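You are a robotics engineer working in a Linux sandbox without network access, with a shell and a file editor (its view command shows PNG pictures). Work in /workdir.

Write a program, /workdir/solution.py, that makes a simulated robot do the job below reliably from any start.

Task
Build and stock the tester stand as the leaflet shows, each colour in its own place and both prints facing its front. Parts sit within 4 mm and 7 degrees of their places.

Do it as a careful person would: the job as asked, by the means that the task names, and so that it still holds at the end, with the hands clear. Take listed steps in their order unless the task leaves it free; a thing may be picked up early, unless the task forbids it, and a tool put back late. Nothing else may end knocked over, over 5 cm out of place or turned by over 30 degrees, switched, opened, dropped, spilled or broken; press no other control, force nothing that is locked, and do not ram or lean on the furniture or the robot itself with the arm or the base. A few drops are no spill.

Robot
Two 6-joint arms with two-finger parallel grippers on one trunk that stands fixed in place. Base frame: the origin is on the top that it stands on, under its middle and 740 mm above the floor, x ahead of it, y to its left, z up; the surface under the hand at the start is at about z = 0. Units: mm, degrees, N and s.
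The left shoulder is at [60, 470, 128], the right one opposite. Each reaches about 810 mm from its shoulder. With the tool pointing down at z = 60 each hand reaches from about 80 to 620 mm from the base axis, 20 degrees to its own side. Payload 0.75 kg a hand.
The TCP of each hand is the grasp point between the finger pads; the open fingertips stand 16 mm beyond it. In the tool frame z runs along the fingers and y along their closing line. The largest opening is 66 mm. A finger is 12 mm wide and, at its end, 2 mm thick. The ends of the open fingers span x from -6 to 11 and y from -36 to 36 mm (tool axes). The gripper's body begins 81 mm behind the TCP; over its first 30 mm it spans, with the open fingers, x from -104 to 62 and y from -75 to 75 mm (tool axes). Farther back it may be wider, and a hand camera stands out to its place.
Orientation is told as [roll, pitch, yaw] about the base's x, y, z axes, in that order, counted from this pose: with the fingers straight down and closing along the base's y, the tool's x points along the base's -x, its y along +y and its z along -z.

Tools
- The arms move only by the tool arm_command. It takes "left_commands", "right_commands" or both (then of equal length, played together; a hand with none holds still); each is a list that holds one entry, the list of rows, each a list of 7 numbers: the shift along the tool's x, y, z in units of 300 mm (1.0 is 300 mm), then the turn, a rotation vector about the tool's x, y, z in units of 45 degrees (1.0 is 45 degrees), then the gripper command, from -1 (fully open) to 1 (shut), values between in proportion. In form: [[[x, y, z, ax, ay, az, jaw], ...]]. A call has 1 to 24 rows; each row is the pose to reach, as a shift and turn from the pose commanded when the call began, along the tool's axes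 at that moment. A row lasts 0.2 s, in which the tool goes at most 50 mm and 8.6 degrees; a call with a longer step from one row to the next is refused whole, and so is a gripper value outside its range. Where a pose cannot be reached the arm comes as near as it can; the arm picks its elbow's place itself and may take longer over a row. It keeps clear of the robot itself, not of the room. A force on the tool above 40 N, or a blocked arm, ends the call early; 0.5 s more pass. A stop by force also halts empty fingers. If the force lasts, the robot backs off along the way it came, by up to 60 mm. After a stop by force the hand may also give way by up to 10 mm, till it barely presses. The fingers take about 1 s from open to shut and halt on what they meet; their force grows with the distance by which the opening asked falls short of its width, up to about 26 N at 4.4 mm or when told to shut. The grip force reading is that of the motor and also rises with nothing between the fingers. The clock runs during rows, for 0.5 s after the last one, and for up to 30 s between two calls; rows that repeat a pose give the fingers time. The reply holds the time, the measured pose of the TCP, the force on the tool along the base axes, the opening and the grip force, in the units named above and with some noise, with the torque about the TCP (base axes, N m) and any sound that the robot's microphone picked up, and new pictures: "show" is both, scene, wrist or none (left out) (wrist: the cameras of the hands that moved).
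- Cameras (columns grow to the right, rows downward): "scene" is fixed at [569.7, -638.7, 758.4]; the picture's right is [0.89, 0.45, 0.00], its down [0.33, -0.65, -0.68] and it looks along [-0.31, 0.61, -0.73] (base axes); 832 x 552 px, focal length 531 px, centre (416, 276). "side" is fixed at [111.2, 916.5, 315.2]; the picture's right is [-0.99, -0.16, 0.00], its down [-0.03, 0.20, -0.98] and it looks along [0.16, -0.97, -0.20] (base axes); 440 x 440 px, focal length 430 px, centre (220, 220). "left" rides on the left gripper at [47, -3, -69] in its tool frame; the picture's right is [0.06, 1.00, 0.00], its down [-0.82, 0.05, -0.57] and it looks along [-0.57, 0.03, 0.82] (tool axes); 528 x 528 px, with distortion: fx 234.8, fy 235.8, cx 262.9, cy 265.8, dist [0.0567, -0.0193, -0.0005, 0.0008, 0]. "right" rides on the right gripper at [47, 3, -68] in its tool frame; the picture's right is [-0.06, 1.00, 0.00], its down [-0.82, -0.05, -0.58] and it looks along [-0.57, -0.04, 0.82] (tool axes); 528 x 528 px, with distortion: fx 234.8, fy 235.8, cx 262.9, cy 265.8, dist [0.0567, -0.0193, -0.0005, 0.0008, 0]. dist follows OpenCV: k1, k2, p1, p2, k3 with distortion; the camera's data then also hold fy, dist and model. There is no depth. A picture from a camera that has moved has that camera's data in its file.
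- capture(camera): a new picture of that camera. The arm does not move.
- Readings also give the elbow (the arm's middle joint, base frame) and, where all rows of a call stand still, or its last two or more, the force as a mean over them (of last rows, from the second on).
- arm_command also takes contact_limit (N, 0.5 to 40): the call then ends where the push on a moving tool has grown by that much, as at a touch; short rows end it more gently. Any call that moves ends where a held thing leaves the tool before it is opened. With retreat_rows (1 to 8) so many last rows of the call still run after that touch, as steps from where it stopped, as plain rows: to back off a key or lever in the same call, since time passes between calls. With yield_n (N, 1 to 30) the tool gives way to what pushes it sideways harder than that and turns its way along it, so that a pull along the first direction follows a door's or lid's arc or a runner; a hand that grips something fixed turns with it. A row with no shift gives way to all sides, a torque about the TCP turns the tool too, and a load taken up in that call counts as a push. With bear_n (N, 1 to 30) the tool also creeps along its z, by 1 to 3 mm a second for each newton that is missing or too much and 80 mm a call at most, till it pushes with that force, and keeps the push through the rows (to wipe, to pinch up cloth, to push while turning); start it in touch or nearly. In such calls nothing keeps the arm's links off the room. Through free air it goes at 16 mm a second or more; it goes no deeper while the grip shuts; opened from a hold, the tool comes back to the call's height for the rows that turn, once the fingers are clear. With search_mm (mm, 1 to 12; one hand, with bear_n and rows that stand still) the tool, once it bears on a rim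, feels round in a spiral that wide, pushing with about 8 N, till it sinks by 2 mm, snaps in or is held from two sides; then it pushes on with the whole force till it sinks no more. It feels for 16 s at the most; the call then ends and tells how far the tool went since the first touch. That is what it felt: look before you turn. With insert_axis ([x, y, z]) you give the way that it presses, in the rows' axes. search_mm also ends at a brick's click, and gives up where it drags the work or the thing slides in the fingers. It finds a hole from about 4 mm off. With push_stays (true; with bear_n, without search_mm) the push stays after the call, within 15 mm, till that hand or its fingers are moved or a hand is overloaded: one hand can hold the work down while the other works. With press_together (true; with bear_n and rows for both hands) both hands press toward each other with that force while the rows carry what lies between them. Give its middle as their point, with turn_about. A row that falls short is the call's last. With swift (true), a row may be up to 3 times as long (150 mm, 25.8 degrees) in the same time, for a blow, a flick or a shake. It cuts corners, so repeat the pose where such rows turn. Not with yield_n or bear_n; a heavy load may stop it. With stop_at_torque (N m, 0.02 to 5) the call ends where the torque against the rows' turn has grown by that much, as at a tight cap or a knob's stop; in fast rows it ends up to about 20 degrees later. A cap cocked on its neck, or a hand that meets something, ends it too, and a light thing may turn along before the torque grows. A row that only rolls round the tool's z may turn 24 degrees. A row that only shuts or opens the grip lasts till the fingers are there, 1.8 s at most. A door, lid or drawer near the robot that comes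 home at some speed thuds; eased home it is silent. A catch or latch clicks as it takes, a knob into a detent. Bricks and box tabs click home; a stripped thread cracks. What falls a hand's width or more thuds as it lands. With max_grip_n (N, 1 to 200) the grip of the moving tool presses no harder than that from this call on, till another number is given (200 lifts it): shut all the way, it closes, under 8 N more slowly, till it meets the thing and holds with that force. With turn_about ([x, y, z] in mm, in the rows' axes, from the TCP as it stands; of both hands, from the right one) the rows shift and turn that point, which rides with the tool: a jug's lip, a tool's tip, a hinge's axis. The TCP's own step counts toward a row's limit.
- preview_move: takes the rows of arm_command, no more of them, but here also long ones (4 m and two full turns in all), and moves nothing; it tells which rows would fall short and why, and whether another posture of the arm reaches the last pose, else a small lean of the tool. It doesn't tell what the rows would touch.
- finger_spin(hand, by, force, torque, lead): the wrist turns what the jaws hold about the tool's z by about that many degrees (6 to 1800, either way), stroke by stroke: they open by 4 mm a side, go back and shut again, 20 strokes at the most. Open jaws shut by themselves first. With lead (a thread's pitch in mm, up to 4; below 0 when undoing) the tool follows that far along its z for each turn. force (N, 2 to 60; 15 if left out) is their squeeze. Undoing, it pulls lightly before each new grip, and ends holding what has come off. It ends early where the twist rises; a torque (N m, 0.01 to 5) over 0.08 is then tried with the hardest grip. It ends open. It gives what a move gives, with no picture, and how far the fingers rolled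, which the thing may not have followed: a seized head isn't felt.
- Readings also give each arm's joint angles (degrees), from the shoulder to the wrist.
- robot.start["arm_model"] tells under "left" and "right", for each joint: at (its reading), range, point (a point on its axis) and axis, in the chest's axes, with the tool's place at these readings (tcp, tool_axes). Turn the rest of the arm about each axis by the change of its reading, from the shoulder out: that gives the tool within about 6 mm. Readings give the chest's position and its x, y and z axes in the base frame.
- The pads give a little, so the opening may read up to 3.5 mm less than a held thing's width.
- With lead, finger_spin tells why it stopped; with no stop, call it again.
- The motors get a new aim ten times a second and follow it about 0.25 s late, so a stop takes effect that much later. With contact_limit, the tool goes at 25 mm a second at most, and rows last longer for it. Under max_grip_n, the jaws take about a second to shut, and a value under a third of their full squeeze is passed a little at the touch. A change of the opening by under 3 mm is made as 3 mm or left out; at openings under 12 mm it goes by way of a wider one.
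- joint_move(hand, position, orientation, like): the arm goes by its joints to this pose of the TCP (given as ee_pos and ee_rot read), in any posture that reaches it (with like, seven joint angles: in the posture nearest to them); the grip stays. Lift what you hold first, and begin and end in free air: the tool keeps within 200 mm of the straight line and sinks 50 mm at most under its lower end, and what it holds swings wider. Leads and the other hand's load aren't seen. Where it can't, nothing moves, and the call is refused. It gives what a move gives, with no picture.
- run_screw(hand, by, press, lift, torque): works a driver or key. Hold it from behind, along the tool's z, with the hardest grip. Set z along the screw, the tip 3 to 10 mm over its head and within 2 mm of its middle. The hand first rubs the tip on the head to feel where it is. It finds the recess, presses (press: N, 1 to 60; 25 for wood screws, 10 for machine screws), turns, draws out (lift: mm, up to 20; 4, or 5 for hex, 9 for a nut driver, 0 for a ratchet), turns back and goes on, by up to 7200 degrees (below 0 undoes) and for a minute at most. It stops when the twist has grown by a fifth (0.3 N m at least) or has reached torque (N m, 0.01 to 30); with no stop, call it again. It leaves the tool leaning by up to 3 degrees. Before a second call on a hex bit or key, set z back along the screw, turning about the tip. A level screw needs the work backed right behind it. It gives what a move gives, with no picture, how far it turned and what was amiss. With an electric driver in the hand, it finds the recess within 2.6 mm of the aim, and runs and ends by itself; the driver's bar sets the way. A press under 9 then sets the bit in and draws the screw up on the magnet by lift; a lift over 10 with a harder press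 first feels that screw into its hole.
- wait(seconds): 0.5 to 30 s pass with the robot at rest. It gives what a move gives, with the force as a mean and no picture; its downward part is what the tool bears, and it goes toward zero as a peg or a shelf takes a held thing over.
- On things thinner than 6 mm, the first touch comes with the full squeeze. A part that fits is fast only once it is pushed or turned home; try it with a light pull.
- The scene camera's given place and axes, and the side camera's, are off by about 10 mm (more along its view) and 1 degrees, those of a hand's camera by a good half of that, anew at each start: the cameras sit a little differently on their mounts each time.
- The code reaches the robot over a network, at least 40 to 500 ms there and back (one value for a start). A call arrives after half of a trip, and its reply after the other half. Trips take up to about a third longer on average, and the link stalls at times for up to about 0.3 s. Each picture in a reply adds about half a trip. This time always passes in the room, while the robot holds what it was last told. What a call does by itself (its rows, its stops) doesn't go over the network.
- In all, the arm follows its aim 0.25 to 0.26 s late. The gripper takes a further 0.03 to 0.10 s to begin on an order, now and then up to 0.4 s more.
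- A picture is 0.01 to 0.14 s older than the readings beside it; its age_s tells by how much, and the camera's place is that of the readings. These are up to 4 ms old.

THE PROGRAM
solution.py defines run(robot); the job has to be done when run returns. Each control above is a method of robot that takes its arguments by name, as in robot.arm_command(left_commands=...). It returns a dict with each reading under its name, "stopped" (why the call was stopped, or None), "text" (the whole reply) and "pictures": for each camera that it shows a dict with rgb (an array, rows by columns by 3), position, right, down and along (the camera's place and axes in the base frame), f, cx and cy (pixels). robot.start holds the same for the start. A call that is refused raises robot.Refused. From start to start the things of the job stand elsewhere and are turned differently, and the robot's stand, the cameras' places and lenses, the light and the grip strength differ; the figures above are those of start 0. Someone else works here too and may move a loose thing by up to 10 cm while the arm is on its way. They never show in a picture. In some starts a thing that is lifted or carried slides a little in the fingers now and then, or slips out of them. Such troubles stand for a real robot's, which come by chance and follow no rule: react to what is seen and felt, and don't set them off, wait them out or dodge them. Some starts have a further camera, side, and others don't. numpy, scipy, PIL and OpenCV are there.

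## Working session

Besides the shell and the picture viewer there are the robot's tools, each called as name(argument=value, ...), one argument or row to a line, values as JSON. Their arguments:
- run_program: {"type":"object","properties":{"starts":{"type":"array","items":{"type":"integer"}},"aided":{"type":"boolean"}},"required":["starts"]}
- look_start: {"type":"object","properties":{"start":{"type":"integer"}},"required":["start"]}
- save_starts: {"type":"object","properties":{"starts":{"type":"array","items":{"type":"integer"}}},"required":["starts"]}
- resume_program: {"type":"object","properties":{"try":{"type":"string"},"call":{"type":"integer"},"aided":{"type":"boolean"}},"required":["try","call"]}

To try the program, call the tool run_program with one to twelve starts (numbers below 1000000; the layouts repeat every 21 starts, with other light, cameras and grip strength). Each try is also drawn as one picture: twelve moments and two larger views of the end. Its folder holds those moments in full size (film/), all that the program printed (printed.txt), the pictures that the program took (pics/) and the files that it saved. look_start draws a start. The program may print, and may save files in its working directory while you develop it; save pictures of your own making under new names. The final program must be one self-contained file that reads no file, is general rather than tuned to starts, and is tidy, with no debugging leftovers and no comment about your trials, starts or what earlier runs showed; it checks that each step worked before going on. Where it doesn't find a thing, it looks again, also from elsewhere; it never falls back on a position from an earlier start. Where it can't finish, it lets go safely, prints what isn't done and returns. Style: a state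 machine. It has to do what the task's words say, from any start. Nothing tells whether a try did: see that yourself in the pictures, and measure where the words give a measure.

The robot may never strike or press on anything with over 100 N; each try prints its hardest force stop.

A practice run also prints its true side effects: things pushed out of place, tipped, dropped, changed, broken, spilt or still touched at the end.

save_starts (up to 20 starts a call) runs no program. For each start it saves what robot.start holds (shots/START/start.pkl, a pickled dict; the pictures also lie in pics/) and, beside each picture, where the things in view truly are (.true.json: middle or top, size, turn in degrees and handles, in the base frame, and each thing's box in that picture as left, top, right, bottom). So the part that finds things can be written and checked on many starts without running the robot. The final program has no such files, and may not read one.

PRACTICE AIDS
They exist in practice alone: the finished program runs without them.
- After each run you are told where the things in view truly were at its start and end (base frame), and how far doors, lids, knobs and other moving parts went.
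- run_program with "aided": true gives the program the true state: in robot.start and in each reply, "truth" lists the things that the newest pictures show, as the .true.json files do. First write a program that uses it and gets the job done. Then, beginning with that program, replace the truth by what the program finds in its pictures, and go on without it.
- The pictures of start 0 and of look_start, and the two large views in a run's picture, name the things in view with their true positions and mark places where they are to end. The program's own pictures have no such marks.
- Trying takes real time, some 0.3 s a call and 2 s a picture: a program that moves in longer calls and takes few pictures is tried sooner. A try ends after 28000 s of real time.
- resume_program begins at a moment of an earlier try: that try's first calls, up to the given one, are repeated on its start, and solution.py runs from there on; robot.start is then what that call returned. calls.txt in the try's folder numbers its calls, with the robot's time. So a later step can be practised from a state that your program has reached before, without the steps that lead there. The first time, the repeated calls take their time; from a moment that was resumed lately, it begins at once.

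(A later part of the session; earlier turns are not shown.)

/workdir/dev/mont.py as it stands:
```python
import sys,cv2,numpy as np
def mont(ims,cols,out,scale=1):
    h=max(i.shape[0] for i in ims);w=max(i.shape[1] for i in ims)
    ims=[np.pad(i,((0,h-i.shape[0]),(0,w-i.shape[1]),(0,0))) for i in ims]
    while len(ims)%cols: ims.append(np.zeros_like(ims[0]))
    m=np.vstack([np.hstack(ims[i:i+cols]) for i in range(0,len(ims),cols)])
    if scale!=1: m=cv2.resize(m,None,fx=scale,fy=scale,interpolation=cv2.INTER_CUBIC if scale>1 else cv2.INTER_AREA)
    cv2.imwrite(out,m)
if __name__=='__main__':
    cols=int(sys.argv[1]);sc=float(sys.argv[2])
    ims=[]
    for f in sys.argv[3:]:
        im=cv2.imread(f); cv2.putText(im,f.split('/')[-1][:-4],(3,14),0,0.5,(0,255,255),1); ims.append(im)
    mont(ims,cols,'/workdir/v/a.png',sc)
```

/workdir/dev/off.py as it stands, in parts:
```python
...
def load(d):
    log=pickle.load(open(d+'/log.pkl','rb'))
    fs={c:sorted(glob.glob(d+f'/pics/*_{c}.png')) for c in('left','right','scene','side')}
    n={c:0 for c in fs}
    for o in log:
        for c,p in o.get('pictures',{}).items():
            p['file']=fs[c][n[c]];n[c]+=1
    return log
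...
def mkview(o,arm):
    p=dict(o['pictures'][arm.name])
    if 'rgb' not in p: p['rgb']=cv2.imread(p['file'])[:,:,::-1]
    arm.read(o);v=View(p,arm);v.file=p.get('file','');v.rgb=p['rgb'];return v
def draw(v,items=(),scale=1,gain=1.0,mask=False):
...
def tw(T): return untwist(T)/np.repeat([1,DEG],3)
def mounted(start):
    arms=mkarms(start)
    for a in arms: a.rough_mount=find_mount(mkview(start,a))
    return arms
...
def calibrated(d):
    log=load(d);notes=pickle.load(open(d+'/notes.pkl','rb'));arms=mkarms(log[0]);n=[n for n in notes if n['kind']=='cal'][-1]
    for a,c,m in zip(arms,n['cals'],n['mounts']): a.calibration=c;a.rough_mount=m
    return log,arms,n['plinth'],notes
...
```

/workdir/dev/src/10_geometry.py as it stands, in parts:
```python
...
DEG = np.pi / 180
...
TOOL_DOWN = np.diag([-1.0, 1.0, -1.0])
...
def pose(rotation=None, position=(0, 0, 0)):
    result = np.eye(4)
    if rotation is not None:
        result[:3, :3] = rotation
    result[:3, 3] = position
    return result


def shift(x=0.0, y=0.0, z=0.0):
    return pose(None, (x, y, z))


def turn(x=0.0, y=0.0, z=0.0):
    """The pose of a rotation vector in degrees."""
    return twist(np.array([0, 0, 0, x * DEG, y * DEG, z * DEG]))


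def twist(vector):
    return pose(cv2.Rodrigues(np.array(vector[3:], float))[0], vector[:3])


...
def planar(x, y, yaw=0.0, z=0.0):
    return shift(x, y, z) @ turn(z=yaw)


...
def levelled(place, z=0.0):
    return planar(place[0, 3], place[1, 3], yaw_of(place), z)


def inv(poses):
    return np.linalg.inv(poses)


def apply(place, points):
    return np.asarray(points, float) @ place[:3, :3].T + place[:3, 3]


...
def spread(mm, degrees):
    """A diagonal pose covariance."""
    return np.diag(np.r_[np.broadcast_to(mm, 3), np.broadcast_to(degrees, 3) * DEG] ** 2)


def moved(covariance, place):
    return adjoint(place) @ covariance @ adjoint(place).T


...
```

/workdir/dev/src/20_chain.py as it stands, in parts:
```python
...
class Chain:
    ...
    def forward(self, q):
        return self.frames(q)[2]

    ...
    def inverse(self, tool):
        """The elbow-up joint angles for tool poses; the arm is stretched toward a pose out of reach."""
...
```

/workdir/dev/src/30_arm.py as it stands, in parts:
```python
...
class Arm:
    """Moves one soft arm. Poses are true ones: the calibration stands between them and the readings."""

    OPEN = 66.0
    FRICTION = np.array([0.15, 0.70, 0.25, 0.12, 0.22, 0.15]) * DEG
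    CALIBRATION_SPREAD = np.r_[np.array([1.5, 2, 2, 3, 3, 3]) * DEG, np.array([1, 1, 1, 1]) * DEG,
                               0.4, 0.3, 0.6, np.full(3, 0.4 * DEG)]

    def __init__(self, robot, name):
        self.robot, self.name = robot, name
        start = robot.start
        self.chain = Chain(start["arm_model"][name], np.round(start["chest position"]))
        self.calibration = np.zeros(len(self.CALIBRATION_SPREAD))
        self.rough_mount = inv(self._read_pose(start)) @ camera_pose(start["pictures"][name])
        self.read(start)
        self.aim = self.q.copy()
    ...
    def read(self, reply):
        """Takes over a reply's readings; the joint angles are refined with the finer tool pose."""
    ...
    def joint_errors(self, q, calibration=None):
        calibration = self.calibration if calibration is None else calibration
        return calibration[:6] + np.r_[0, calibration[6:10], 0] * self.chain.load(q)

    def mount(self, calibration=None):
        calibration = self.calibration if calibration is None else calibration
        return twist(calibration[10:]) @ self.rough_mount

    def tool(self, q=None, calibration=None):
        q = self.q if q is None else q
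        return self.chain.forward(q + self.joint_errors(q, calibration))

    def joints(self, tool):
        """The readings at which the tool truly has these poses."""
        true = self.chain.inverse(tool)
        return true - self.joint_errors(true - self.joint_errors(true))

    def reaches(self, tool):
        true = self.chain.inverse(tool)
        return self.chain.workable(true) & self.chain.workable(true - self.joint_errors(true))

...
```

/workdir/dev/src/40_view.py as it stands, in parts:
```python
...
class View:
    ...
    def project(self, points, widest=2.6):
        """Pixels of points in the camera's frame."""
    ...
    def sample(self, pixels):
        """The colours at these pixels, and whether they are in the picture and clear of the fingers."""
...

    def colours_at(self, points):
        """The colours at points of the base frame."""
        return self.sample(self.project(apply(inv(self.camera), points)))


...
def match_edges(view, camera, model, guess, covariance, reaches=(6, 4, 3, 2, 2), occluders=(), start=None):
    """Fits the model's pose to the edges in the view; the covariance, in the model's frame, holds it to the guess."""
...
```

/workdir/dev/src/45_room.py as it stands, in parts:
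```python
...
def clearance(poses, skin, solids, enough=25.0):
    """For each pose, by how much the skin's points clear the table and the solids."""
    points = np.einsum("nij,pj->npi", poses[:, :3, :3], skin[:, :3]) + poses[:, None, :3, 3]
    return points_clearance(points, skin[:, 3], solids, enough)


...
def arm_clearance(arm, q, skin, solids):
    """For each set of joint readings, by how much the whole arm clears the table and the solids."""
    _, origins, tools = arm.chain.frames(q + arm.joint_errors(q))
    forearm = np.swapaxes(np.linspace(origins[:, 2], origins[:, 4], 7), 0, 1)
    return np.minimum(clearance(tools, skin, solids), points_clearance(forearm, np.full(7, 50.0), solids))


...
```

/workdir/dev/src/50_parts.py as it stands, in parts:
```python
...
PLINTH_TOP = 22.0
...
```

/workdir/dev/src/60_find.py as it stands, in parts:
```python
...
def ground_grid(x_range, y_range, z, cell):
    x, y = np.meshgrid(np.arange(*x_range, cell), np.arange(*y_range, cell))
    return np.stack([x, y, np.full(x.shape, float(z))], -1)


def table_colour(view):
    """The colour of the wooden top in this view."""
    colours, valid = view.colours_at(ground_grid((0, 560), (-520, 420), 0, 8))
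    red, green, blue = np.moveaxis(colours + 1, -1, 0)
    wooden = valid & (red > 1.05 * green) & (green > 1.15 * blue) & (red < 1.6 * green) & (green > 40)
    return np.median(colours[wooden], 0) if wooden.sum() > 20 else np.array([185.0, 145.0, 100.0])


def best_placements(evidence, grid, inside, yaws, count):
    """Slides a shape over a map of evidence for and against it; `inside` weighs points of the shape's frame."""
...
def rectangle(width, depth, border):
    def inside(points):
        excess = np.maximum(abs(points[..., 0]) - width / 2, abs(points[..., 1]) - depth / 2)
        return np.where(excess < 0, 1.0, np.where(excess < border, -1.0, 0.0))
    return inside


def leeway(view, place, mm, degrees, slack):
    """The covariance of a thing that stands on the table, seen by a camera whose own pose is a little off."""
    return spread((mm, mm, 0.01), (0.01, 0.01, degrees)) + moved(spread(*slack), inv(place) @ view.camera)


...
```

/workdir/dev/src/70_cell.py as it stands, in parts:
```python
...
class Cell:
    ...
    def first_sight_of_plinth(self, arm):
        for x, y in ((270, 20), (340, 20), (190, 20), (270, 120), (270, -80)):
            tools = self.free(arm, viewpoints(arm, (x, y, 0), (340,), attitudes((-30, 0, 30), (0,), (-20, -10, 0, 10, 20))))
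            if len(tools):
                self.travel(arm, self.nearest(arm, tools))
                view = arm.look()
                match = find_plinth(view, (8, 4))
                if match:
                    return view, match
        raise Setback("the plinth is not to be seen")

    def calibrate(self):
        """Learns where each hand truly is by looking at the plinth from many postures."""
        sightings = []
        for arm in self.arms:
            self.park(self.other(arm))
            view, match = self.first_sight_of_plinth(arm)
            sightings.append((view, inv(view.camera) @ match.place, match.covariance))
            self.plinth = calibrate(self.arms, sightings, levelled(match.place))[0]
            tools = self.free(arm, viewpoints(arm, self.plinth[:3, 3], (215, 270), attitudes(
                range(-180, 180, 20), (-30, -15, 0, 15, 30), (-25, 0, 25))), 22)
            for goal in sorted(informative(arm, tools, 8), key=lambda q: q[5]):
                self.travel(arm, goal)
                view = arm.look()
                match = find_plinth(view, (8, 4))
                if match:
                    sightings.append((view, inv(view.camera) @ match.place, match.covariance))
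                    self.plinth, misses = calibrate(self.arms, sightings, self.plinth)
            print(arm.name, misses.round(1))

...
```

View /workdir/start0/pics/000_scene.png

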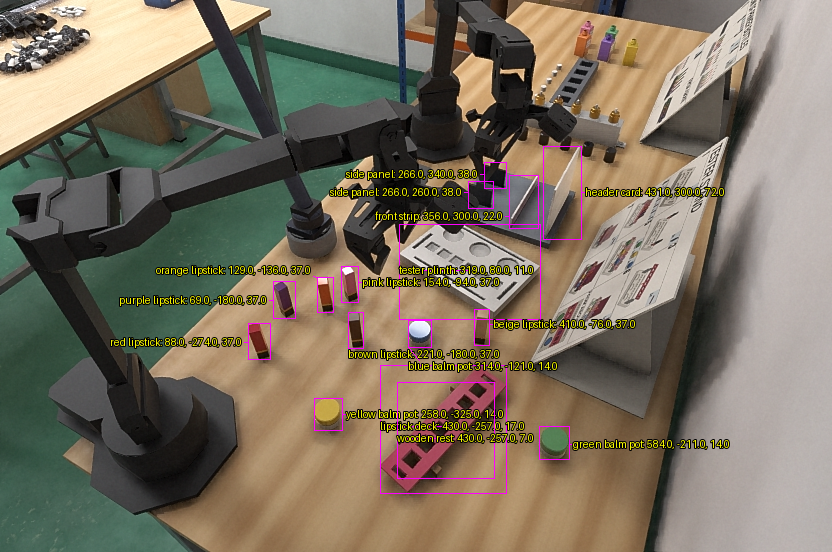

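```bash
cd /workdir && cat > dev/t_miss.py <<'EOF'
from off import *
ims=[]
for d in ['runs/011_start4','runs/011_start14','runs/011_start5']:
    log=load(d);arms=mounted(log[0])
    for i,o in enumerate(log):
        for a in arms:
            if o['tag']=='cal' and a.name in o['pictures']:
                v=mkview(o,a)
                grid = ground_grid((20, 560), (-280, 320), PLINTH_TOP, 4)
                colours, valid = v.colours_at(grid)
                ratio = (colours + 2) / table_colour(v)
                evidence = np.clip(np.minimum(np.log(ratio[..., 2] / ratio[..., 0]) - 0.25, ratio[..., 1] - 0.7) * 8, -1, 1) * valid
                matches = []
                for guess in best_placements(evidence, grid, rectangle(232, 154, 20), np.arange(0, 180, 5), 3):
                    covariance = leeway(v, guess, 15, 6, (8,4))
                    rough = match_edges(v, v.camera, plinth_outline, guess, covariance, (20, 14, 9, 6)).place
                    for flip in (turn(), turn(z=180)):
                        matches.append(match_edges(v, v.camera, plinth_edges, guess @ flip, moved(covariance, flip),(10, 7, 5, 3, 2, 2), (), start=rough @ flip))
                best = max(matches, key=lambda match: match.support * min(match.count, 250))
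                ok=best.support>.85 and best.count>150
                print(d,v.file[-13:],round(best.support,2),best.count,table_colour(v),ok)
                if not ok: ims.append(draw(v,[(plinth_edges,best.place)]))
mont(ims[:2]+ims[5:7]+ims[-4:],4,'v/a.png',.9)
EOF
python3 dev/t_miss.py
```

```text
runs/011_start4 /003_left.png 0.99 376 [153.06 126.2   92.78] True
runs/011_start4 /007_left.png 0.99 459 [169.86 145.83 113.5 ] True
runs/011_start4 /010_left.png 0.99 441 [145.26 120.4   88.39] True
runs/011_start4 /013_left.png 1.0 519 [152.82 128.54  96.26] True
runs/011_start4 /016_left.png 0.99 444 [144.42 118.88  86.76] True
runs/011_start4 /018_left.png 0.99 442 [146.97 121.9   89.52] True
runs/011_start4 /021_left.png 0.99 487 [142.64 117.73  85.84] True
runs/011_start4 /024_left.png 0.97 417 [133.45 110.4   80.29] True
runs/011_start4 /027_left.png 0.95 422 [167.14 144.15 113.45] True
runs/011_start4 033_right.png 0.33 395 [158.27 129.89  95.04] False
runs/011_start4 035_right.png 0.36 450 [159.25 130.34  95.6 ] False
runs/011_start4 038_right.png 0.58 440 [146.06 120.45  88.21] False
runs/011_start4 041_right.png 0.36 383 [145.53 119.89  87.58] False
runs/011_start4 043_right.png 0.37 417 [151.11 123.81  90.28] False
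runs/011_start14 /004_left.png 0.99 427 [157.75 126.15  87.3 ] True
runs/011_start14 /007_left.png 0.99 566 [169.64 139.51 100.6 ] True
runs/011_start14 /010_left.png 0.99 465 [154.24 125.6   89.07] True
runs/011_start14 /013_left.png 0.98 582 [184.78 149.88 107.05] True
runs/011_start14 /015_left.png 0.99 565 [173.99 142.04 100.91] True
runs/011_start14 /018_left.png 0.99 395 [152.22 123.42  87.34] True
runs/011_start14 /021_left.png 0.98 406 [154.64 125.03  88.09] True
runs/011_start14 /024_left.png 0.95 464 [187.7  152.39 106.91] True
runs/011_start14 /027_left.png 0.99 436 [174.   139.61  98.74] True
runs/011_start14 033_right.png 0.58 279 [199.02 165.5  118.4 ] False
runs/011_start14 035_right.png 0.44 385 [173.36 144.69 102.98] False
runs/011_start14 038_right.png 0.63 523 [194.14 161.36 115.65] False
runs/011_start14 041_right.png 1.0 371 [199.58 166.52 120.36] True
runs/011_start14 045_right.png 0.65 435 [200.14 168.34 124.59] False
runs/011_start14 048_right.png 0.48 511 [176.36 147.45 107.75] False
runs/011_start14 051_right.png 0.99 508 [210.28 176.61 128.07] True
runs/011_start14 054_right.png 0.44 534 [187.85 158.32 115.37] False
runs/011_start14 056_right.png 0.79 350 [183.17 153.78 111.31] False
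runs/011_start14 059_right.png 0.68 445 [180.42 149.68 107.63] False
runs/011_start14 062_right.png 0.5 455 [177.15 148.52 105.98] False
runs/011_start14 064_right.png 0.66 428 [178.44 149.38 107.3 ] False
runs/011_start5 /004_left.png 1.0 493 [157.69 133.07  96.74] True
runs/011_start5 /007_left.png 1.0 513 [178.34 152.86 114.06] True
runs/011_start5 /009_left.png 0.99 485 [164.42 140.6  104.27] True
runs/011_start5 /013_left.png 0.99 425 [146.91 123.85  91.9 ] True
runs/011_start5 /016_left.png 0.99 353 [150.11 127.33  93.48] True
runs/011_start5 /018_left.png 0.98 402 [159.76 134.13  98.35] True
runs/011_start5 /021_left.png 1.0 496 [144.6  121.45  86.79] True
runs/011_start5 /024_left.png 1.0 424 [155.17 130.73  95.51] True
runs/011_start5 /027_left.png 0.98 325 [176.29 151.58 113.99] True
runs/011_start5 031_right.png 1.0 549 [166.64 141.01 105.67] True
runs/011_start5 035_right.png 0.99 410 [180.77 157.98 126.99] True
runs/011_start5 038_right.png 1.0 431 [140.48 117.09  86.5 ] True
runs/011_start5 041_right.png 1.0 425 [157.28 134.44 102.42] True
runs/011_start5 044_right.png 0.99 365 [172.79 149.58 117.06] True
runs/011_start5 047_right.png 1.0 421 [163.8  138.59 102.68] True
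runs/011_start5 050_right.png 0.76 419 [163.54 138.21 103.19] False
runs/011_start5 053_right.png 0.97 525 [151.36 127.04  95.44] True
runs/011_start5 056_right.png 0.97 453 [153.54 129.79  96.95] True
```

View /workdir/v/a.png

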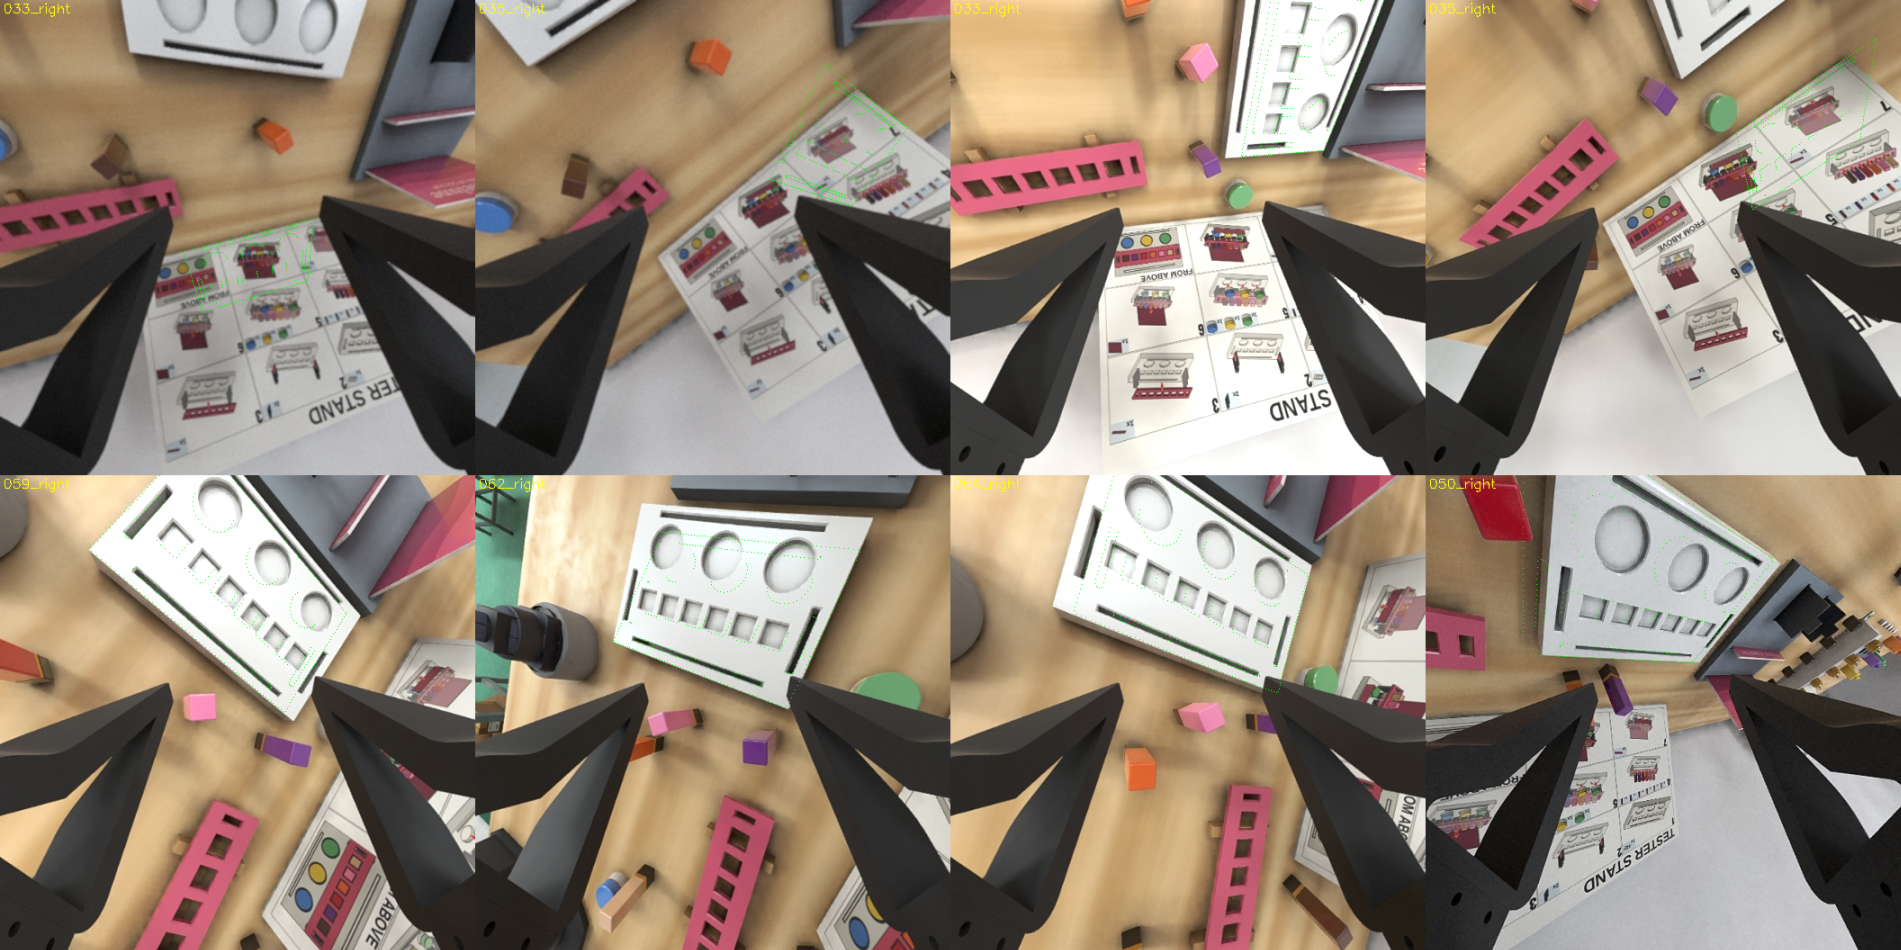

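```bash
cd /workdir && cat > dev/t_x.py <<'EOF'
from off import *
for d in sorted(glob.glob('runs/011_*'))+['runs/010_start17']:
    try: log,arms,pl,notes=calibrated(d)
    except Exception as e: print(d,'none');continue
    tr=[t for o in log for t in o.get('truth',[]) if t['name']=='tester plinth'][0];W=planar(*tr['centre'][:2],tr['yaw'])
    print(d,tw(inv(W)@pl)[[0,1,5]])
    for a in arms:
        q=a.chain.inverse(pose(TOOL_DOWN,(300,a.chain.shoulder[1]*.3,200)))
        print('   ',a.name,a.calibration[:10]/DEG,'tool err',tw(inv(a.chain.forward(q))@a.tool(q)))
EOF
python3 dev/t_x.py; python3 - <<'EOF'
import json
print(json.dumps(json.load(open('/workdir/shots/4/pics/000_right.true.json')))[:1500])
EOF
```

```text
runs/011_start0 [ 1.77 -4.    0.97]
    left [ 2.05 -0.62  0.79 -2.6   1.92  1.29  0.21 -0.29 -0.51 -0.36] tool err [ 1.46 10.76 -0.19 -0.07  3.34 -0.85]
    right [-0.23 -0.45  0.48  2.34 -2.01  0.44  0.03  0.17  0.4  -0.63] tool err [ 2.64  7.34 -0.27 -2.88  0.8   0.83]
runs/011_start1 [ 0.89  0.2  -0.04]
    left [ 0.18  0.23 -0.74 -0.42  0.66 -3.23 -0.01  0.1   0.4   0.25] tool err [-0.16 -0.5  -1.98  0.07  0.46 -3.43]
    right [ 0.03 -0.01 -0.26 -0.09  0.55  0.71  0.05 -0.56  1.15 -0.14] tool err [-0.26  0.13 -2.71  0.07 -0.07  0.67]
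runs/011_start11 [ 2.07 -1.89 -0.04]
    left [ 1.12 -0.7   0.47 -3.56 -0.6   4.51  0.25 -0.39  0.11 -0.19] tool err [ 3.17 -3.19 -2.53  2.88  2.24  3.2 ]
    right [-0.48 -0.05 -0.03  0.05  0.87 -0.71  0.05  0.13  0.35 -0.47] tool err [-0.7  -4.51  0.17  0.7   0.59 -0.22]
runs/011_start14 [ 4.52 -0.44  0.03]
    left [-1.25  0.84  1.09  2.57  0.18  1.11 -0.15 -2.19 -1.18 -0.34] tool err [-0.53 -0.58  4.26 -2.14 -1.62  2.49]
    right [ 2.21  1.93 -2.23 -7.19  2.23  0.88 -0.4   1.51 -2.14  3.05] tool err [-7.58 -5.32  2.33  6.06 -4.55 -1.56]
runs/011_start15 [-0.43  3.64  0.26]
    left [-0.3  -0.01  0.16  1.13 -1.36  0.28 -0.02  0.2  -0.12 -0.4 ] tool err [-3.6  -1.94  1.17  0.23 -1.57  0.66]
    right [-0.8  -0.27  0.62  2.37 -1.58 -2.91  0.05 -0.2  -0.79 -0.53] tool err [ 0.01  4.22  0.81 -2.48  1.06 -1.96]
runs/011_start4 none
runs/011_start5 [ 2.75 -2.4  -1.  ]
    left [-1.11 -0.31  0.53  0.63 -2.1  -0.04  0.09 -0.38 -0.02 -0.65] tool err [ 1.26 -8.1  -0.04  1.27 -1.68  1.11]
    right [-1.1  -0.32  0.11  1.07  2.67  1.6   0.15 -0.4   0.75 -0.81] tool err [ 2.22 -9.66 -2.16  1.29  2.25  2.72]
runs/011_start8 [2.33 4.11 0.71]
    left [ 0.48  0.22  0.26  0.5   0.41  0.56 -0.08 -0.55 -0.94 -0.02] tool err [-3.49  3.93  0.86 -0.72 -0.09  0.1 ]
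    right [ 0.76  0.03 -0.03 -0.76 -2.38  1.44 -0.03  0.3  -0.16  0.01] tool err [-2.27  7.98  0.63 -1.39 -1.9   0.62]
runs/010_start17 [ 4.56 -5.82 -0.11]
    left [ 0.97 -0.12 -0.54 -3.78  2.01 -4.1  -0.05  0.08 -0.51  0.11] tool err [ 8.17  0.44 -4.25  1.04  3.88 -5.17]
    right [ 1.63  0.18 -0.23 -4.67  1.59  2.53  0.14  0.    0.43  0.06] tool err [-1.51 -6.04  0.24  4.   -2.93  0.73]
{"time_s": 0.0, "things": [{"name": "tester plinth", "centre": [161.0, 20.0, 11.0], "size": [232.0, 154.0, 22.0], "yaw": 82.0, "tilt": 0, "foot_top_z": [0.0, 22.0], "box": [455, -6, 531, 16]}, {"name": "side panel", "centre": [216.0, 340.0, 38.0], "size": [6.0, 56.0, 68.0], "yaw": -90.0, "tilt": 0, "foot_top_z": [4.0, 72.0]}, {"name": "side panel", "centre": [216.0, 260.0, 38.0], "size": [6.0, 56.0, 68.0], "yaw": -90.0, "tilt": 0, "foot_top_z": [4.0, 72.0]}, {"name": "header card", "centre": [381.0, 300.0, 72.0], "size": [170.0, 4.0, 135.0], "yaw": -90.0, "tilt": 0, "foot_top_z": [4.0, 139.0]}, {"name": "front strip", "centre": [306.0, 300.0, 22.0], "size": [170.0, 4.0, 36.0], "yaw": -90.0, "tilt": 0, "foot_top_z": [4.0, 40.0]}, {"name": "lipstick deck", "centre": [375.0, -210.0, 17.0], "size": [232.0, 56.0, 6.0], "yaw": -88.0, "tilt": 0, "foot_top_z": [14.0, 20.0], "box": [262, 138, 432, 196]}, {"name": "beige lipstick", "centre": [488.0, -399.0, 37.0], "size": [19.0, 19.0, 74.0], "yaw": 58.0, "tilt": 0, "foot_top_z": [0.0, 74.0], "box": [220, 229, 240, 262]}, {"name": "pink lipstick", "centre": [160.0, -195.0, 37.0], "size": [19.0, 19.0, 74.0], "yaw": -90.0, "tilt": 0, "foot_top_z": [0.0, 74.0]}, {"name": "orange lipstick", "centre": [299.0, 32.0, 37.0], "size": [19.0, 19.0, 74.0], "yaw": 29.0, "tilt": 0, "foot_top_z": [0.0, 74.0]}, {"name": "red lipstick", "centre": [178.0, -241.0,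 37.0], "size": [19.0, 19.0, 74.0], "yaw": -101.0, "tilt": 0, "foot_top_z": [0.0, 74.0]}, {"n
```

```bash
cd /workdir && python3 - <<'EOF'
import re
p='dev/src/30_arm.py';s=open(p).read()
s=s.replace('''    CALIBRATION_SPREAD = np.r_[np.array([1.5, 2, 2, 3, 3, 3]) * DEG, np.array([1, 1, 1, 1]) * DEG,
                               0.4, 0.3, 0.6, np.full(3, 0.4 * DEG)]
''','''    # The calibration: joint offsets, joint sag under load, the camera's mount and the arm's stand.
    CALIBRATION_SPREAD = np.r_[np.array([1.5, 2, 2, 3, 3, 3]) * DEG, np.full(4, DEG),
                               0.4, 0.3, 0.6, np.full(3, 0.4 * DEG), 2.0, 2.0, 2.0, np.full(2, 0.3 * DEG)]
''')
s=s.replace('''        return twist(calibration[10:]) @ self.rough_mount

    def tool(self, q=None, calibration=None):
        q = self.q if q is None else q
        return self.chain.forward(q + self.joint_errors(q, calibration))

    def joints(self, tool):
        """The readings at which the tool truly has these poses."""
        true = self.chain.inverse(tool)
        return true - self.joint_errors(true - self.joint_errors(true))

    def reaches(self, tool):
        true = self.chain.inverse(tool)
''','''        return twist(calibration[10:16]) @ self.rough_mount

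    def stand(self, calibration=None):
        calibration = self.calibration if calibration is None else calibration
        return shift(*self.chain.shoulder) @ twist(np.r_[calibration[16:], 0]) @ shift(*-self.chain.shoulder)

    def tool(self, q=None, calibration=None):
        q = self.q if q is None else q
        return self.stand(calibration) @ self.chain.forward(q + self.joint_errors(q, calibration))

    def joints(self, tool):
        """The readings at which the tool truly has these poses."""
        true = self.chain.inverse(inv(self.stand()) @ tool)
        return true - self.joint_errors(true - self.joint_errors(true))

    def reaches(self, tool):
        true = self.chain.inverse(inv(self.stand()) @ tool)
''')
open(p,'w').write(s)
p='dev/src/45_room.py';s=open(p).read()
s=s.replace('''    return np.minimum(clearance(tools, skin, solids), points''','''    return np.minimum(clearance(arm.stand() @ tools, skin, solids), points''')
open(p,'w').write(s)
p='dev/src/40_view.py';s=open(p).read()
s=s.replace('''    def colours_at(self, points):
        """The colours at points of the base frame."""
        return self.sample(self.project(apply(inv(self.camera), points)))''','''    def colours_at(self, points, camera=None):
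        """The colours at points of the base frame."""
        return self.sample(self.project(apply(inv(self.camera if camera is None else camera), points)))''')
open(p,'w').write(s)
p='dev/src/60_find.py';s=open(p).read()
a=s.index('def leeway');b=s.index('def calibrate')
s=s[:a]+'''def leeway(camera, place, mm, degrees, slack):
    """The covariance of a thing that stands on the table, seen by a camera whose own pose is a little off."""
    return spread((mm, mm, 0.01), (0.01, 0.01, degrees)) + moved(spread(*slack), inv(place) @ camera)


def find_plinth(view, occluders=()):
    """Searches the whole view for the plinth, though the hand may be tilted well off its reading."""
    grid = ground_grid((20, 560), (-280, 320), PLINTH_TOP, 4)
    table, wrist = table_colour(view), apply(view.arm.tool(view.q), (0, 0, -view.arm.chain.hand))
    for roll, pitch in sorted(itertools.product((0, -5, 5, -10, 10), repeat=2), key=norm)[:13]:
        camera = shift(*wrist) @ turn(roll, pitch) @ shift(*-wrist) @ view.camera
        colours, valid = view.colours_at(grid, camera)
        ratio = (colours + 2) / table
        evidence = np.clip(np.minimum(np.log(ratio[..., 2] / ratio[..., 0]) - 0.25, ratio[..., 1] - 0.7) * 8, -1, 1) * valid
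        matches = []
        for guess in best_placements(evidence, grid, rectangle(232, 154, 20), np.arange(0, 180, 5), 2):
            covariance = leeway(camera, guess, 15, 6, (10, 5))
            rough = match_edges(view, camera, plinth_outline, guess, covariance, (30, 20, 14, 9, 6), occluders).place
            for flip in (turn(), turn(z=180)):
                matches.append(match_edges(view, camera, plinth_edges, guess @ flip, moved(covariance, flip),
                                           (10, 7, 5, 3, 2, 2), occluders, start=rough @ flip))
        best = max(matches, key=lambda match: match.support * min(match.count, 250))
        if best.support > 0.88 and best.count > 150:
            best.place = view.camera @ inv(camera) @ best.place
            return best
    return None


'''+s[b:]
open(p,'w').write(s)
p='dev/src/70_cell.py';s=open(p).read()
s=s.replace('find_plinth(view, (8, 4))','find_plinth(view)')
open(p,'w').write(s)
p='dev/off.py';s=open(p).read()
s=s.replace("a.calibration=c;","a.calibration=np.r_[c,np.zeros(21-len(c))];")
open(p,'w').write(s)
EOF
cat > dev/t_cal4.py <<'EOF'
from off import *
import os
D={}
for d in sorted(glob.glob('runs/011_*'))+['runs/010_start17']:
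    log=load(d);arms=mounted(log[0]);S=[];t0=time.time()
    for i,o in enumerate(log):
        for k,a in enumerate(arms):
            if o['tag'] in('cal',) and a.name in o['pictures']:
                v=mkview(o,a);m=find_plinth(v)
                if m: S.append((v,inv(v.camera)@m.place,m.covariance));pl=levelled(m.place)
                else: print('miss',v.file)
    t1=time.time();pl,mis=calibrate(arms,S,pl)
    tr=[t for o in log for t in o.get('truth',[]) if t['name']=='tester plinth'][0];W=planar(*tr['centre'][:2],tr['yaw'])
    print(d,len(S),round(t1-t0),round(time.time()-t1,1),tw(inv(W)@pl)[[0,1,5]],mis.round(1))
    for a in arms: print('   ',a.calibration[:10]/DEG,a.calibration[10:]/[1,1,1,DEG,DEG,DEG,1,1,1,DEG,DEG])
    D[d]=dict(kind='cal',cals=[a.calibration for a in arms],mounts=[a.rough_mount for a in arms],plinth=pl)
    if os.path.exists(d+'/notes.pkl'):
        n=pickle.load(open(d+'/notes.pkl','rb'));pickle.dump(n+[D[d]],open(d+'/notes.pkl','wb'))
EOF
python3 dev/t_cal4.py
```

```text
runs/011_start0 18 14 1.9 [ 3.39 -3.17  1.02] [0.6 0.7 0.6 0.8 0.3 0.7 0.7 1.1 0.3 0.6 0.9 0.7 0.5 1.  0.9 0.5 1.  1.4]
    [ 1.69 -0.05  0.51 -2.55  1.83  0.91  0.05 -0.04 -0.4  -0.36] [-0.01 -0.18 -0.34  0.14 -0.2   0.02  0.18  1.98  1.43 -0.22  0.05]
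    [-0.03 -0.23  0.38  2.27 -1.9   0.55 -0.04 -0.12 -0.56 -0.48] [-0.18  0.11  0.46 -0.18 -0.14  0.01 -0.18 -1.98 -2.43  0.19  0.12]
miss runs/011_start1/pics/006_left.png
runs/011_start1 17 24 1.3 [ 0.61 -0.06  0.12] [0.6 0.3 0.3 0.2 0.4 0.4 0.4 0.5 0.4 0.5 0.4 0.2 0.3 0.4 0.6 0.3 0.6]
    [ 0.14  0.17 -0.63 -0.33  0.67 -3.41 -0.04 -0.11 -0.26  0.04] [-0.12 -0.1   0.38  0.18 -0.25 -0.06  0.02  0.15 -1.47 -0.13  0.24]
    [ 0.07 -0.23 -0.4  -0.25  0.64  0.57  0.01 -0.37  0.19 -0.44] [-0.33 -0.09  0.52 -0.15 -0.22  0.01 -0.02 -0.15 -2.31  0.07  0.34]
runs/011_start11 18 16 1.6 [ 0.62 -2.13 -0.09] [0.6 0.3 0.5 0.3 0.7 0.7 0.7 0.6 0.5 0.5 0.9 0.5 0.6 0.6 0.3 0.7 0.3 0.5]
    [ 0.83 -0.11  0.23 -3.57 -0.57  4.3   0.07 -0.42 -0.27 -0.26] [ 0.04  0.08  0.34  0.2  -0.32  0.08  0.06  1.83  0.21 -0.2  -0.05]
    [-0.28  0.17 -0.26  0.06  0.89 -0.42 -0.07  0.06 -0.72  0.02] [-0.16  0.12  0.25 -0.12 -0.21 -0.01 -0.06 -1.83 -1.07 -0.07 -0.1 ]
miss runs/011_start14/pics/035_right.png
runs/011_start14 20 47 2.0 [3.38 1.27 0.07] [0.5 0.8 0.5 0.5 0.3 0.9 1.7 0.9 0.7 1.1 1.3 0.9 1.2 3.  1.  1.2 0.4 0.8 1.2 0.5]
    [-1.05  0.54  0.47  2.44  0.08  1.26  0.08 -0.66 -0.38 -0.73] [-0.14  0.16 -0.28  0.18 -0.15  0.02  0.09 -2.8   0.43  0.06 -0.3 ]
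    [ 1.93  0.7  -1.04 -7.1   2.37  0.56 -0.09  0.72 -1.16  2.01] [-0.08  0.16  0.77 -0.24 -0.08  0.01 -0.09  2.8  -2.23 -0.23 -0.04]
miss runs/011_start15/pics/021_left.png
runs/011_start15 17 31 2.1 [-0.76  3.5   0.35] [0.3 0.5 0.4 0.3 0.2 0.7 0.5 0.6 1.6 0.4 0.6 3.  0.8 0.9 0.7 0.6 0.7]
    [-0.32  0.09  0.12  1.11 -1.37  0.17 -0.07  0.18 -0.25 -0.26] [-0.13 -0.04  0.05  0.13 -0.2   0.   -0.12  0.65 -0.08 -0.   -0.03]
    [-0.75  0.12  0.33  2.4  -1.63 -2.96 -0.08  0.12 -0.11 -0.35] [-0.07  0.21  0.23 -0.14 -0.23 -0.05  0.12 -0.65  1.02  0.12 -0.06]
miss runs/011_start4/pics/035_right.png
runs/011_start4 13 28 2.7 [-2.28 -2.25  0.34] [0.7 0.6 0.9 0.6 0.9 0.7 0.8 0.8 0.5 0.5 0.4 0.6 0.4]
    [ 1.67  0.75 -0.09 -4.27 -0.01  1.18 -0.13  0.2  -0.56  0.41] [-0.18  0.03 -0.19  0.2  -0.17  0.02  0.37  0.16  1.16 -0.17 -0.37]
    [ 1.74  1.69 -0.45 -5.99 -1.02  1.29 -0.54 -0.1   0.2   0.09] [ 0.03  0.06  0.01 -0.06 -0.13  0.02 -0.37 -0.16 -0.61 -0.18 -0.22]
runs/011_start5 18 18 2.2 [ 3.02 -2.53 -0.82] [0.6 0.5 0.9 0.4 0.3 0.6 0.4 0.4 0.6 0.5 0.8 0.5 0.7 2.7 1.3 1.3 1.  1.8]
    [-1.15  0.33  0.15  0.63 -2.18 -0.24 -0.02 -0.1  -0.41 -0.18] [-0.12 -0.12 -0.15  0.13 -0.19 -0.   -0.24  1.22  0.69 -0.26 -0.07]
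    [-1.02 -0.28  0.28  0.92  2.7   1.47 -0.01 -0.92 -0.29 -0.99] [ 0.    0.14  0.38 -0.15 -0.15  0.03  0.24 -1.22 -0.46  0.08  0.44]
runs/011_start8 18 18 2.1 [2.   3.93 0.63] [1.1 0.5 0.6 0.5 0.4 0.5 0.5 0.4 0.8 0.7 0.5 0.5 0.8 0.1 0.4 0.5 0.5 0.5]
    [ 0.43  0.24  0.39  0.51  0.44  0.6  -0.05 -0.69 -0.67 -0.18] [ 0.09  0.13 -0.03  0.23 -0.22  0.01  0.13 -0.06 -0.86 -0.16 -0.05]
    [ 0.78  0.    0.08 -0.73 -2.36  1.57 -0.    0.17  0.01 -0.2 ] [-0.4   0.14  0.44 -0.14 -0.16  0.03 -0.13  0.06 -0.69 -0.01 -0.14]
miss runs/010_start17/pics/044_right.png
runs/010_start17 17 41 3.1 [ 4.63 -5.71 -0.18] [0.3 0.4 0.3 0.4 0.6 0.9 0.4 0.7 0.5 0.3 0.3 0.7 0.6 0.7 0.4 0.4 0.3]
    [ 0.94  0.2  -0.44 -3.63  1.96 -4.05 -0.04 -0.05 -0.6  -0.13] [-0.25  0.16  0.3   0.1  -0.26 -0.07  0.28  0.22  0.02 -0.45  0.26]
    [ 1.6   0.06 -0.23 -4.69  1.58  2.58  0.12 -0.07 -0.1   0.19] [-0.09  0.28  0.19 -0.05 -0.25  0.05 -0.28 -0.22  0.44 -0.18  0.11]
```

```bash
cd /workdir && python3 - <<'EOF'
import json
for n in (0,):
    for t in json.load(open(f'/workdir/shots/{n}/pics/000_scene.true.json'))['things']: print({k:v for k,v in t.items() if k!='box'})
import glob
for n in range(21):
    T={}
    for f in glob.glob(f'/workdir/shots/{n}/pics/*.true.json'):
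        for t in json.load(open(f))['things']: T[t['name'],tuple(t['centre'])]=t
    g=lambda nm:[(int(t['centre'][0]),int(t['centre'][1]),int(t['yaw'])) for (k,_),t in T.items() if k==nm]
    print(n,len(T),'plinth',g('tester plinth'),'deck',g('lipstick deck'),'rest',g('wooden rest'),'hdr',g('header card'),[ (k,t['centre'],t['yaw']) for (k,_),t in T.items() if 'leaf' in k])
EOF
```

```text
{'name': 'tester plinth', 'centre': [319.0, 80.0, 11.0], 'size': [232.0, 154.0, 22.0], 'yaw': 166.0, 'tilt': 0, 'foot_top_z': [0.0, 22.0]}
{'name': 'side panel', 'centre': [266.0, 340.0, 38.0], 'size': [6.0, 56.0, 68.0], 'yaw': -90.0, 'tilt': 0, 'foot_top_z': [4.0, 72.0]}
{'name': 'side panel', 'centre': [266.0, 260.0, 38.0], 'size': [6.0, 56.0, 68.0], 'yaw': -90.0, 'tilt': 0, 'foot_top_z': [4.0, 72.0]}
{'name': 'header card', 'centre': [431.0, 300.0, 72.0], 'size': [170.0, 4.0, 135.0], 'yaw': -90.0, 'tilt': 0, 'foot_top_z': [4.0, 139.0]}
{'name': 'front strip', 'centre': [356.0, 300.0, 22.0], 'size': [170.0, 4.0, 36.0], 'yaw': -90.0, 'tilt': 0, 'foot_top_z': [4.0, 40.0]}
{'name': 'lipstick deck', 'centre': [430.0, -257.0, 17.0], 'size': [232.0, 56.0, 6.0], 'yaw': -105.0, 'tilt': 0, 'foot_top_z': [14.0, 20.0]}
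{'name': 'beige lipstick', 'centre': [410.0, -76.0, 37.0], 'size': [19.0, 19.0, 74.0], 'yaw': 106.0, 'tilt': 0, 'foot_top_z': [0.0, 74.0]}
{'name': 'pink lipstick', 'centre': [154.0, -94.0, 37.0], 'size': [19.0, 19.0, 74.0], 'yaw': -122.0, 'tilt': 0, 'foot_top_z': [0.0, 74.0]}
{'name': 'orange lipstick', 'centre': [129.0, -136.0, 37.0], 'size': [19.0, 19.0, 74.0], 'yaw': -53.0, 'tilt': 0, 'foot_top_z': [0.0, 74.0]}
{'name': 'red lipstick', 'centre': [88.0, -274.0, 37.0], 'size': [19.0, 19.0, 74.0], 'yaw': -135.0, 'tilt': 0, 'foot_top_z': [0.0, 74.0]}
{'name': 'purple lipstick', 'centre': [69.0, -180.0, 37.0], 'size': [19.0, 19.0, 74.0], 'yaw': -110.0, 'tilt': 0, 'foot_top_z': [0.0, 74.0]}
{'name': 'brown lipstick', 'centre': [221.0, -180.0, 37.0], 'size': [19.0, 19.0, 74.0], 'yaw': 126.0, 'tilt': 0, 'foot_top_z': [0.0, 74.0]}
{'name': 'green balm pot', 'centre': [584.0, -211.0, 14.0], 'size': [40.0, 40.0, 28.0], 'yaw': -85.0, 'tilt': 0, 'foot_top_z': [0.0, 28.0]}
{'name': 'yellow balm pot', 'centre': [258.0, -325.0, 14.0], 'size': [40.0, 40.0, 28.0], 'yaw': 178.0, 'tilt': 0, 'foot_top_z': [0.0, 28.0]}
{'name': 'blue balm pot', 'centre': [314.0, -121.0, 14.0], 'size': [40.0, 40.0, 28.0], 'yaw': -85.0, 'tilt': 0, 'foot_top_z': [0.0, 28.0]}
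{'name': 'wooden rest', 'centre': [430.0, -257.0, 7.0], 'size': [136.0, 80.0, 14.0], 'yaw': -105.0, 'tilt': 0, 'foot_top_z': [0.0, 14.0]}
0 16 plinth [(319, 80, 166)] deck [(430, -257, -105)] rest [(430, -257, -105)] hdr [(431, 300, -90)] []
1 16 plinth [(275, 40, -13)] deck [(361, -197, -89)] rest [] hdr [(331, 300, -90)] [('leaflet', [538.0, -24.0, 133.0], -89.0)]
2 16 plinth [(329, 58, -94)] deck [(438, -210, -91)] rest [(438, -210, -91)] hdr [(431, 300, -90)] []
3 16 plinth [(360, -1, -19)] deck [(454, -267, -85)] rest [(454, -267, -85)] hdr [(431, 250, -90)] []
4 16 plinth [(161, 20, 82)] deck [(375, -210, -88)] rest [] hdr [(381, 300, -90)] [('leaflet', [574.0, 24.0, 133.0], -87.0)]
5 16 plinth [(311, -60, -90)] deck [(375, -333, -95)] rest [] hdr [(431, 200, -90)] []
6 16 plinth [(308, -66, -86)] deck [(450, -330, -86)] rest [(450, -330, -86)] hdr [(431, 200, -90)] []
7 16 plinth [(237, 27, 119)] deck [(451, -195, -90)] rest [] hdr [(431, 300, -90)] [('leaflet', [606.0, -37.0, 133.0], -91.0)]
8 16 plinth [(360, -19, -13)] deck [(451, -295, -90)] rest [(451, -295, -90)] hdr [(431, 200, -90)] []
9 16 plinth [(221, 67, 16)] deck [(365, -192, -85)] rest [] hdr [(331, 300, -90)] [('leaflet', [527.0, 40.0, 133.0], -90.0)]
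10 16 plinth [(320, 59, -91)] deck [(451, -193, -80)] rest [(451, -193, -80)] hdr [(431, 300, -90)] []
11 16 plinth [(271, 98, -4)] deck [(357, -201, -88)] rest [(357, -201, -88)] hdr [(331, 300, -90)] []
12 16 plinth [(257, 34, 14)] deck [(466, -207, -90)] rest [(466, -207, -90)] hdr [(431, 300, -90)] []
13 16 plinth [(313, 9, -90)] deck [(468, -201, -90)] rest [] hdr [(431, 300, -90)] [('leaflet', [631.0, 52.0, 133.0], -91.0)]
14 16 plinth [(213, 106, 179)] deck [(339, -198, -85)] rest [(339, -198, -85)] hdr [(331, 300, -90)] []
15 16 plinth [(182, -24, -70)] deck [(382, -248, -85)] rest [(382, -248, -85)] hdr [(381, 250, -90)] []
16 16 plinth [(288, 5, -87)] deck [(428, -225, -94)] rest [(428, -225, -94)] hdr [(431, 250, -90)] []
17 16 plinth [(292, 41, -92)] deck [(460, -141, -95)] rest [] hdr [(431, 300, -90)] [('leaflet', [621.0, 41.0, 133.0], -91.0)]
18 16 plinth [(311, 40, -90)] deck [(443, -190, -94)] rest [(443, -190, -94)] hdr [(431, 300, -90)] []
19 16 plinth [(258, 54, 93)] deck [(409, -214, -78)] rest [(409, -214, -78)] hdr [(381, 300, -90)] []
20 16 plinth [(363, 11, -86)] deck [(401, -245, -90)] rest [] hdr [(381, 250, -90)] []
```

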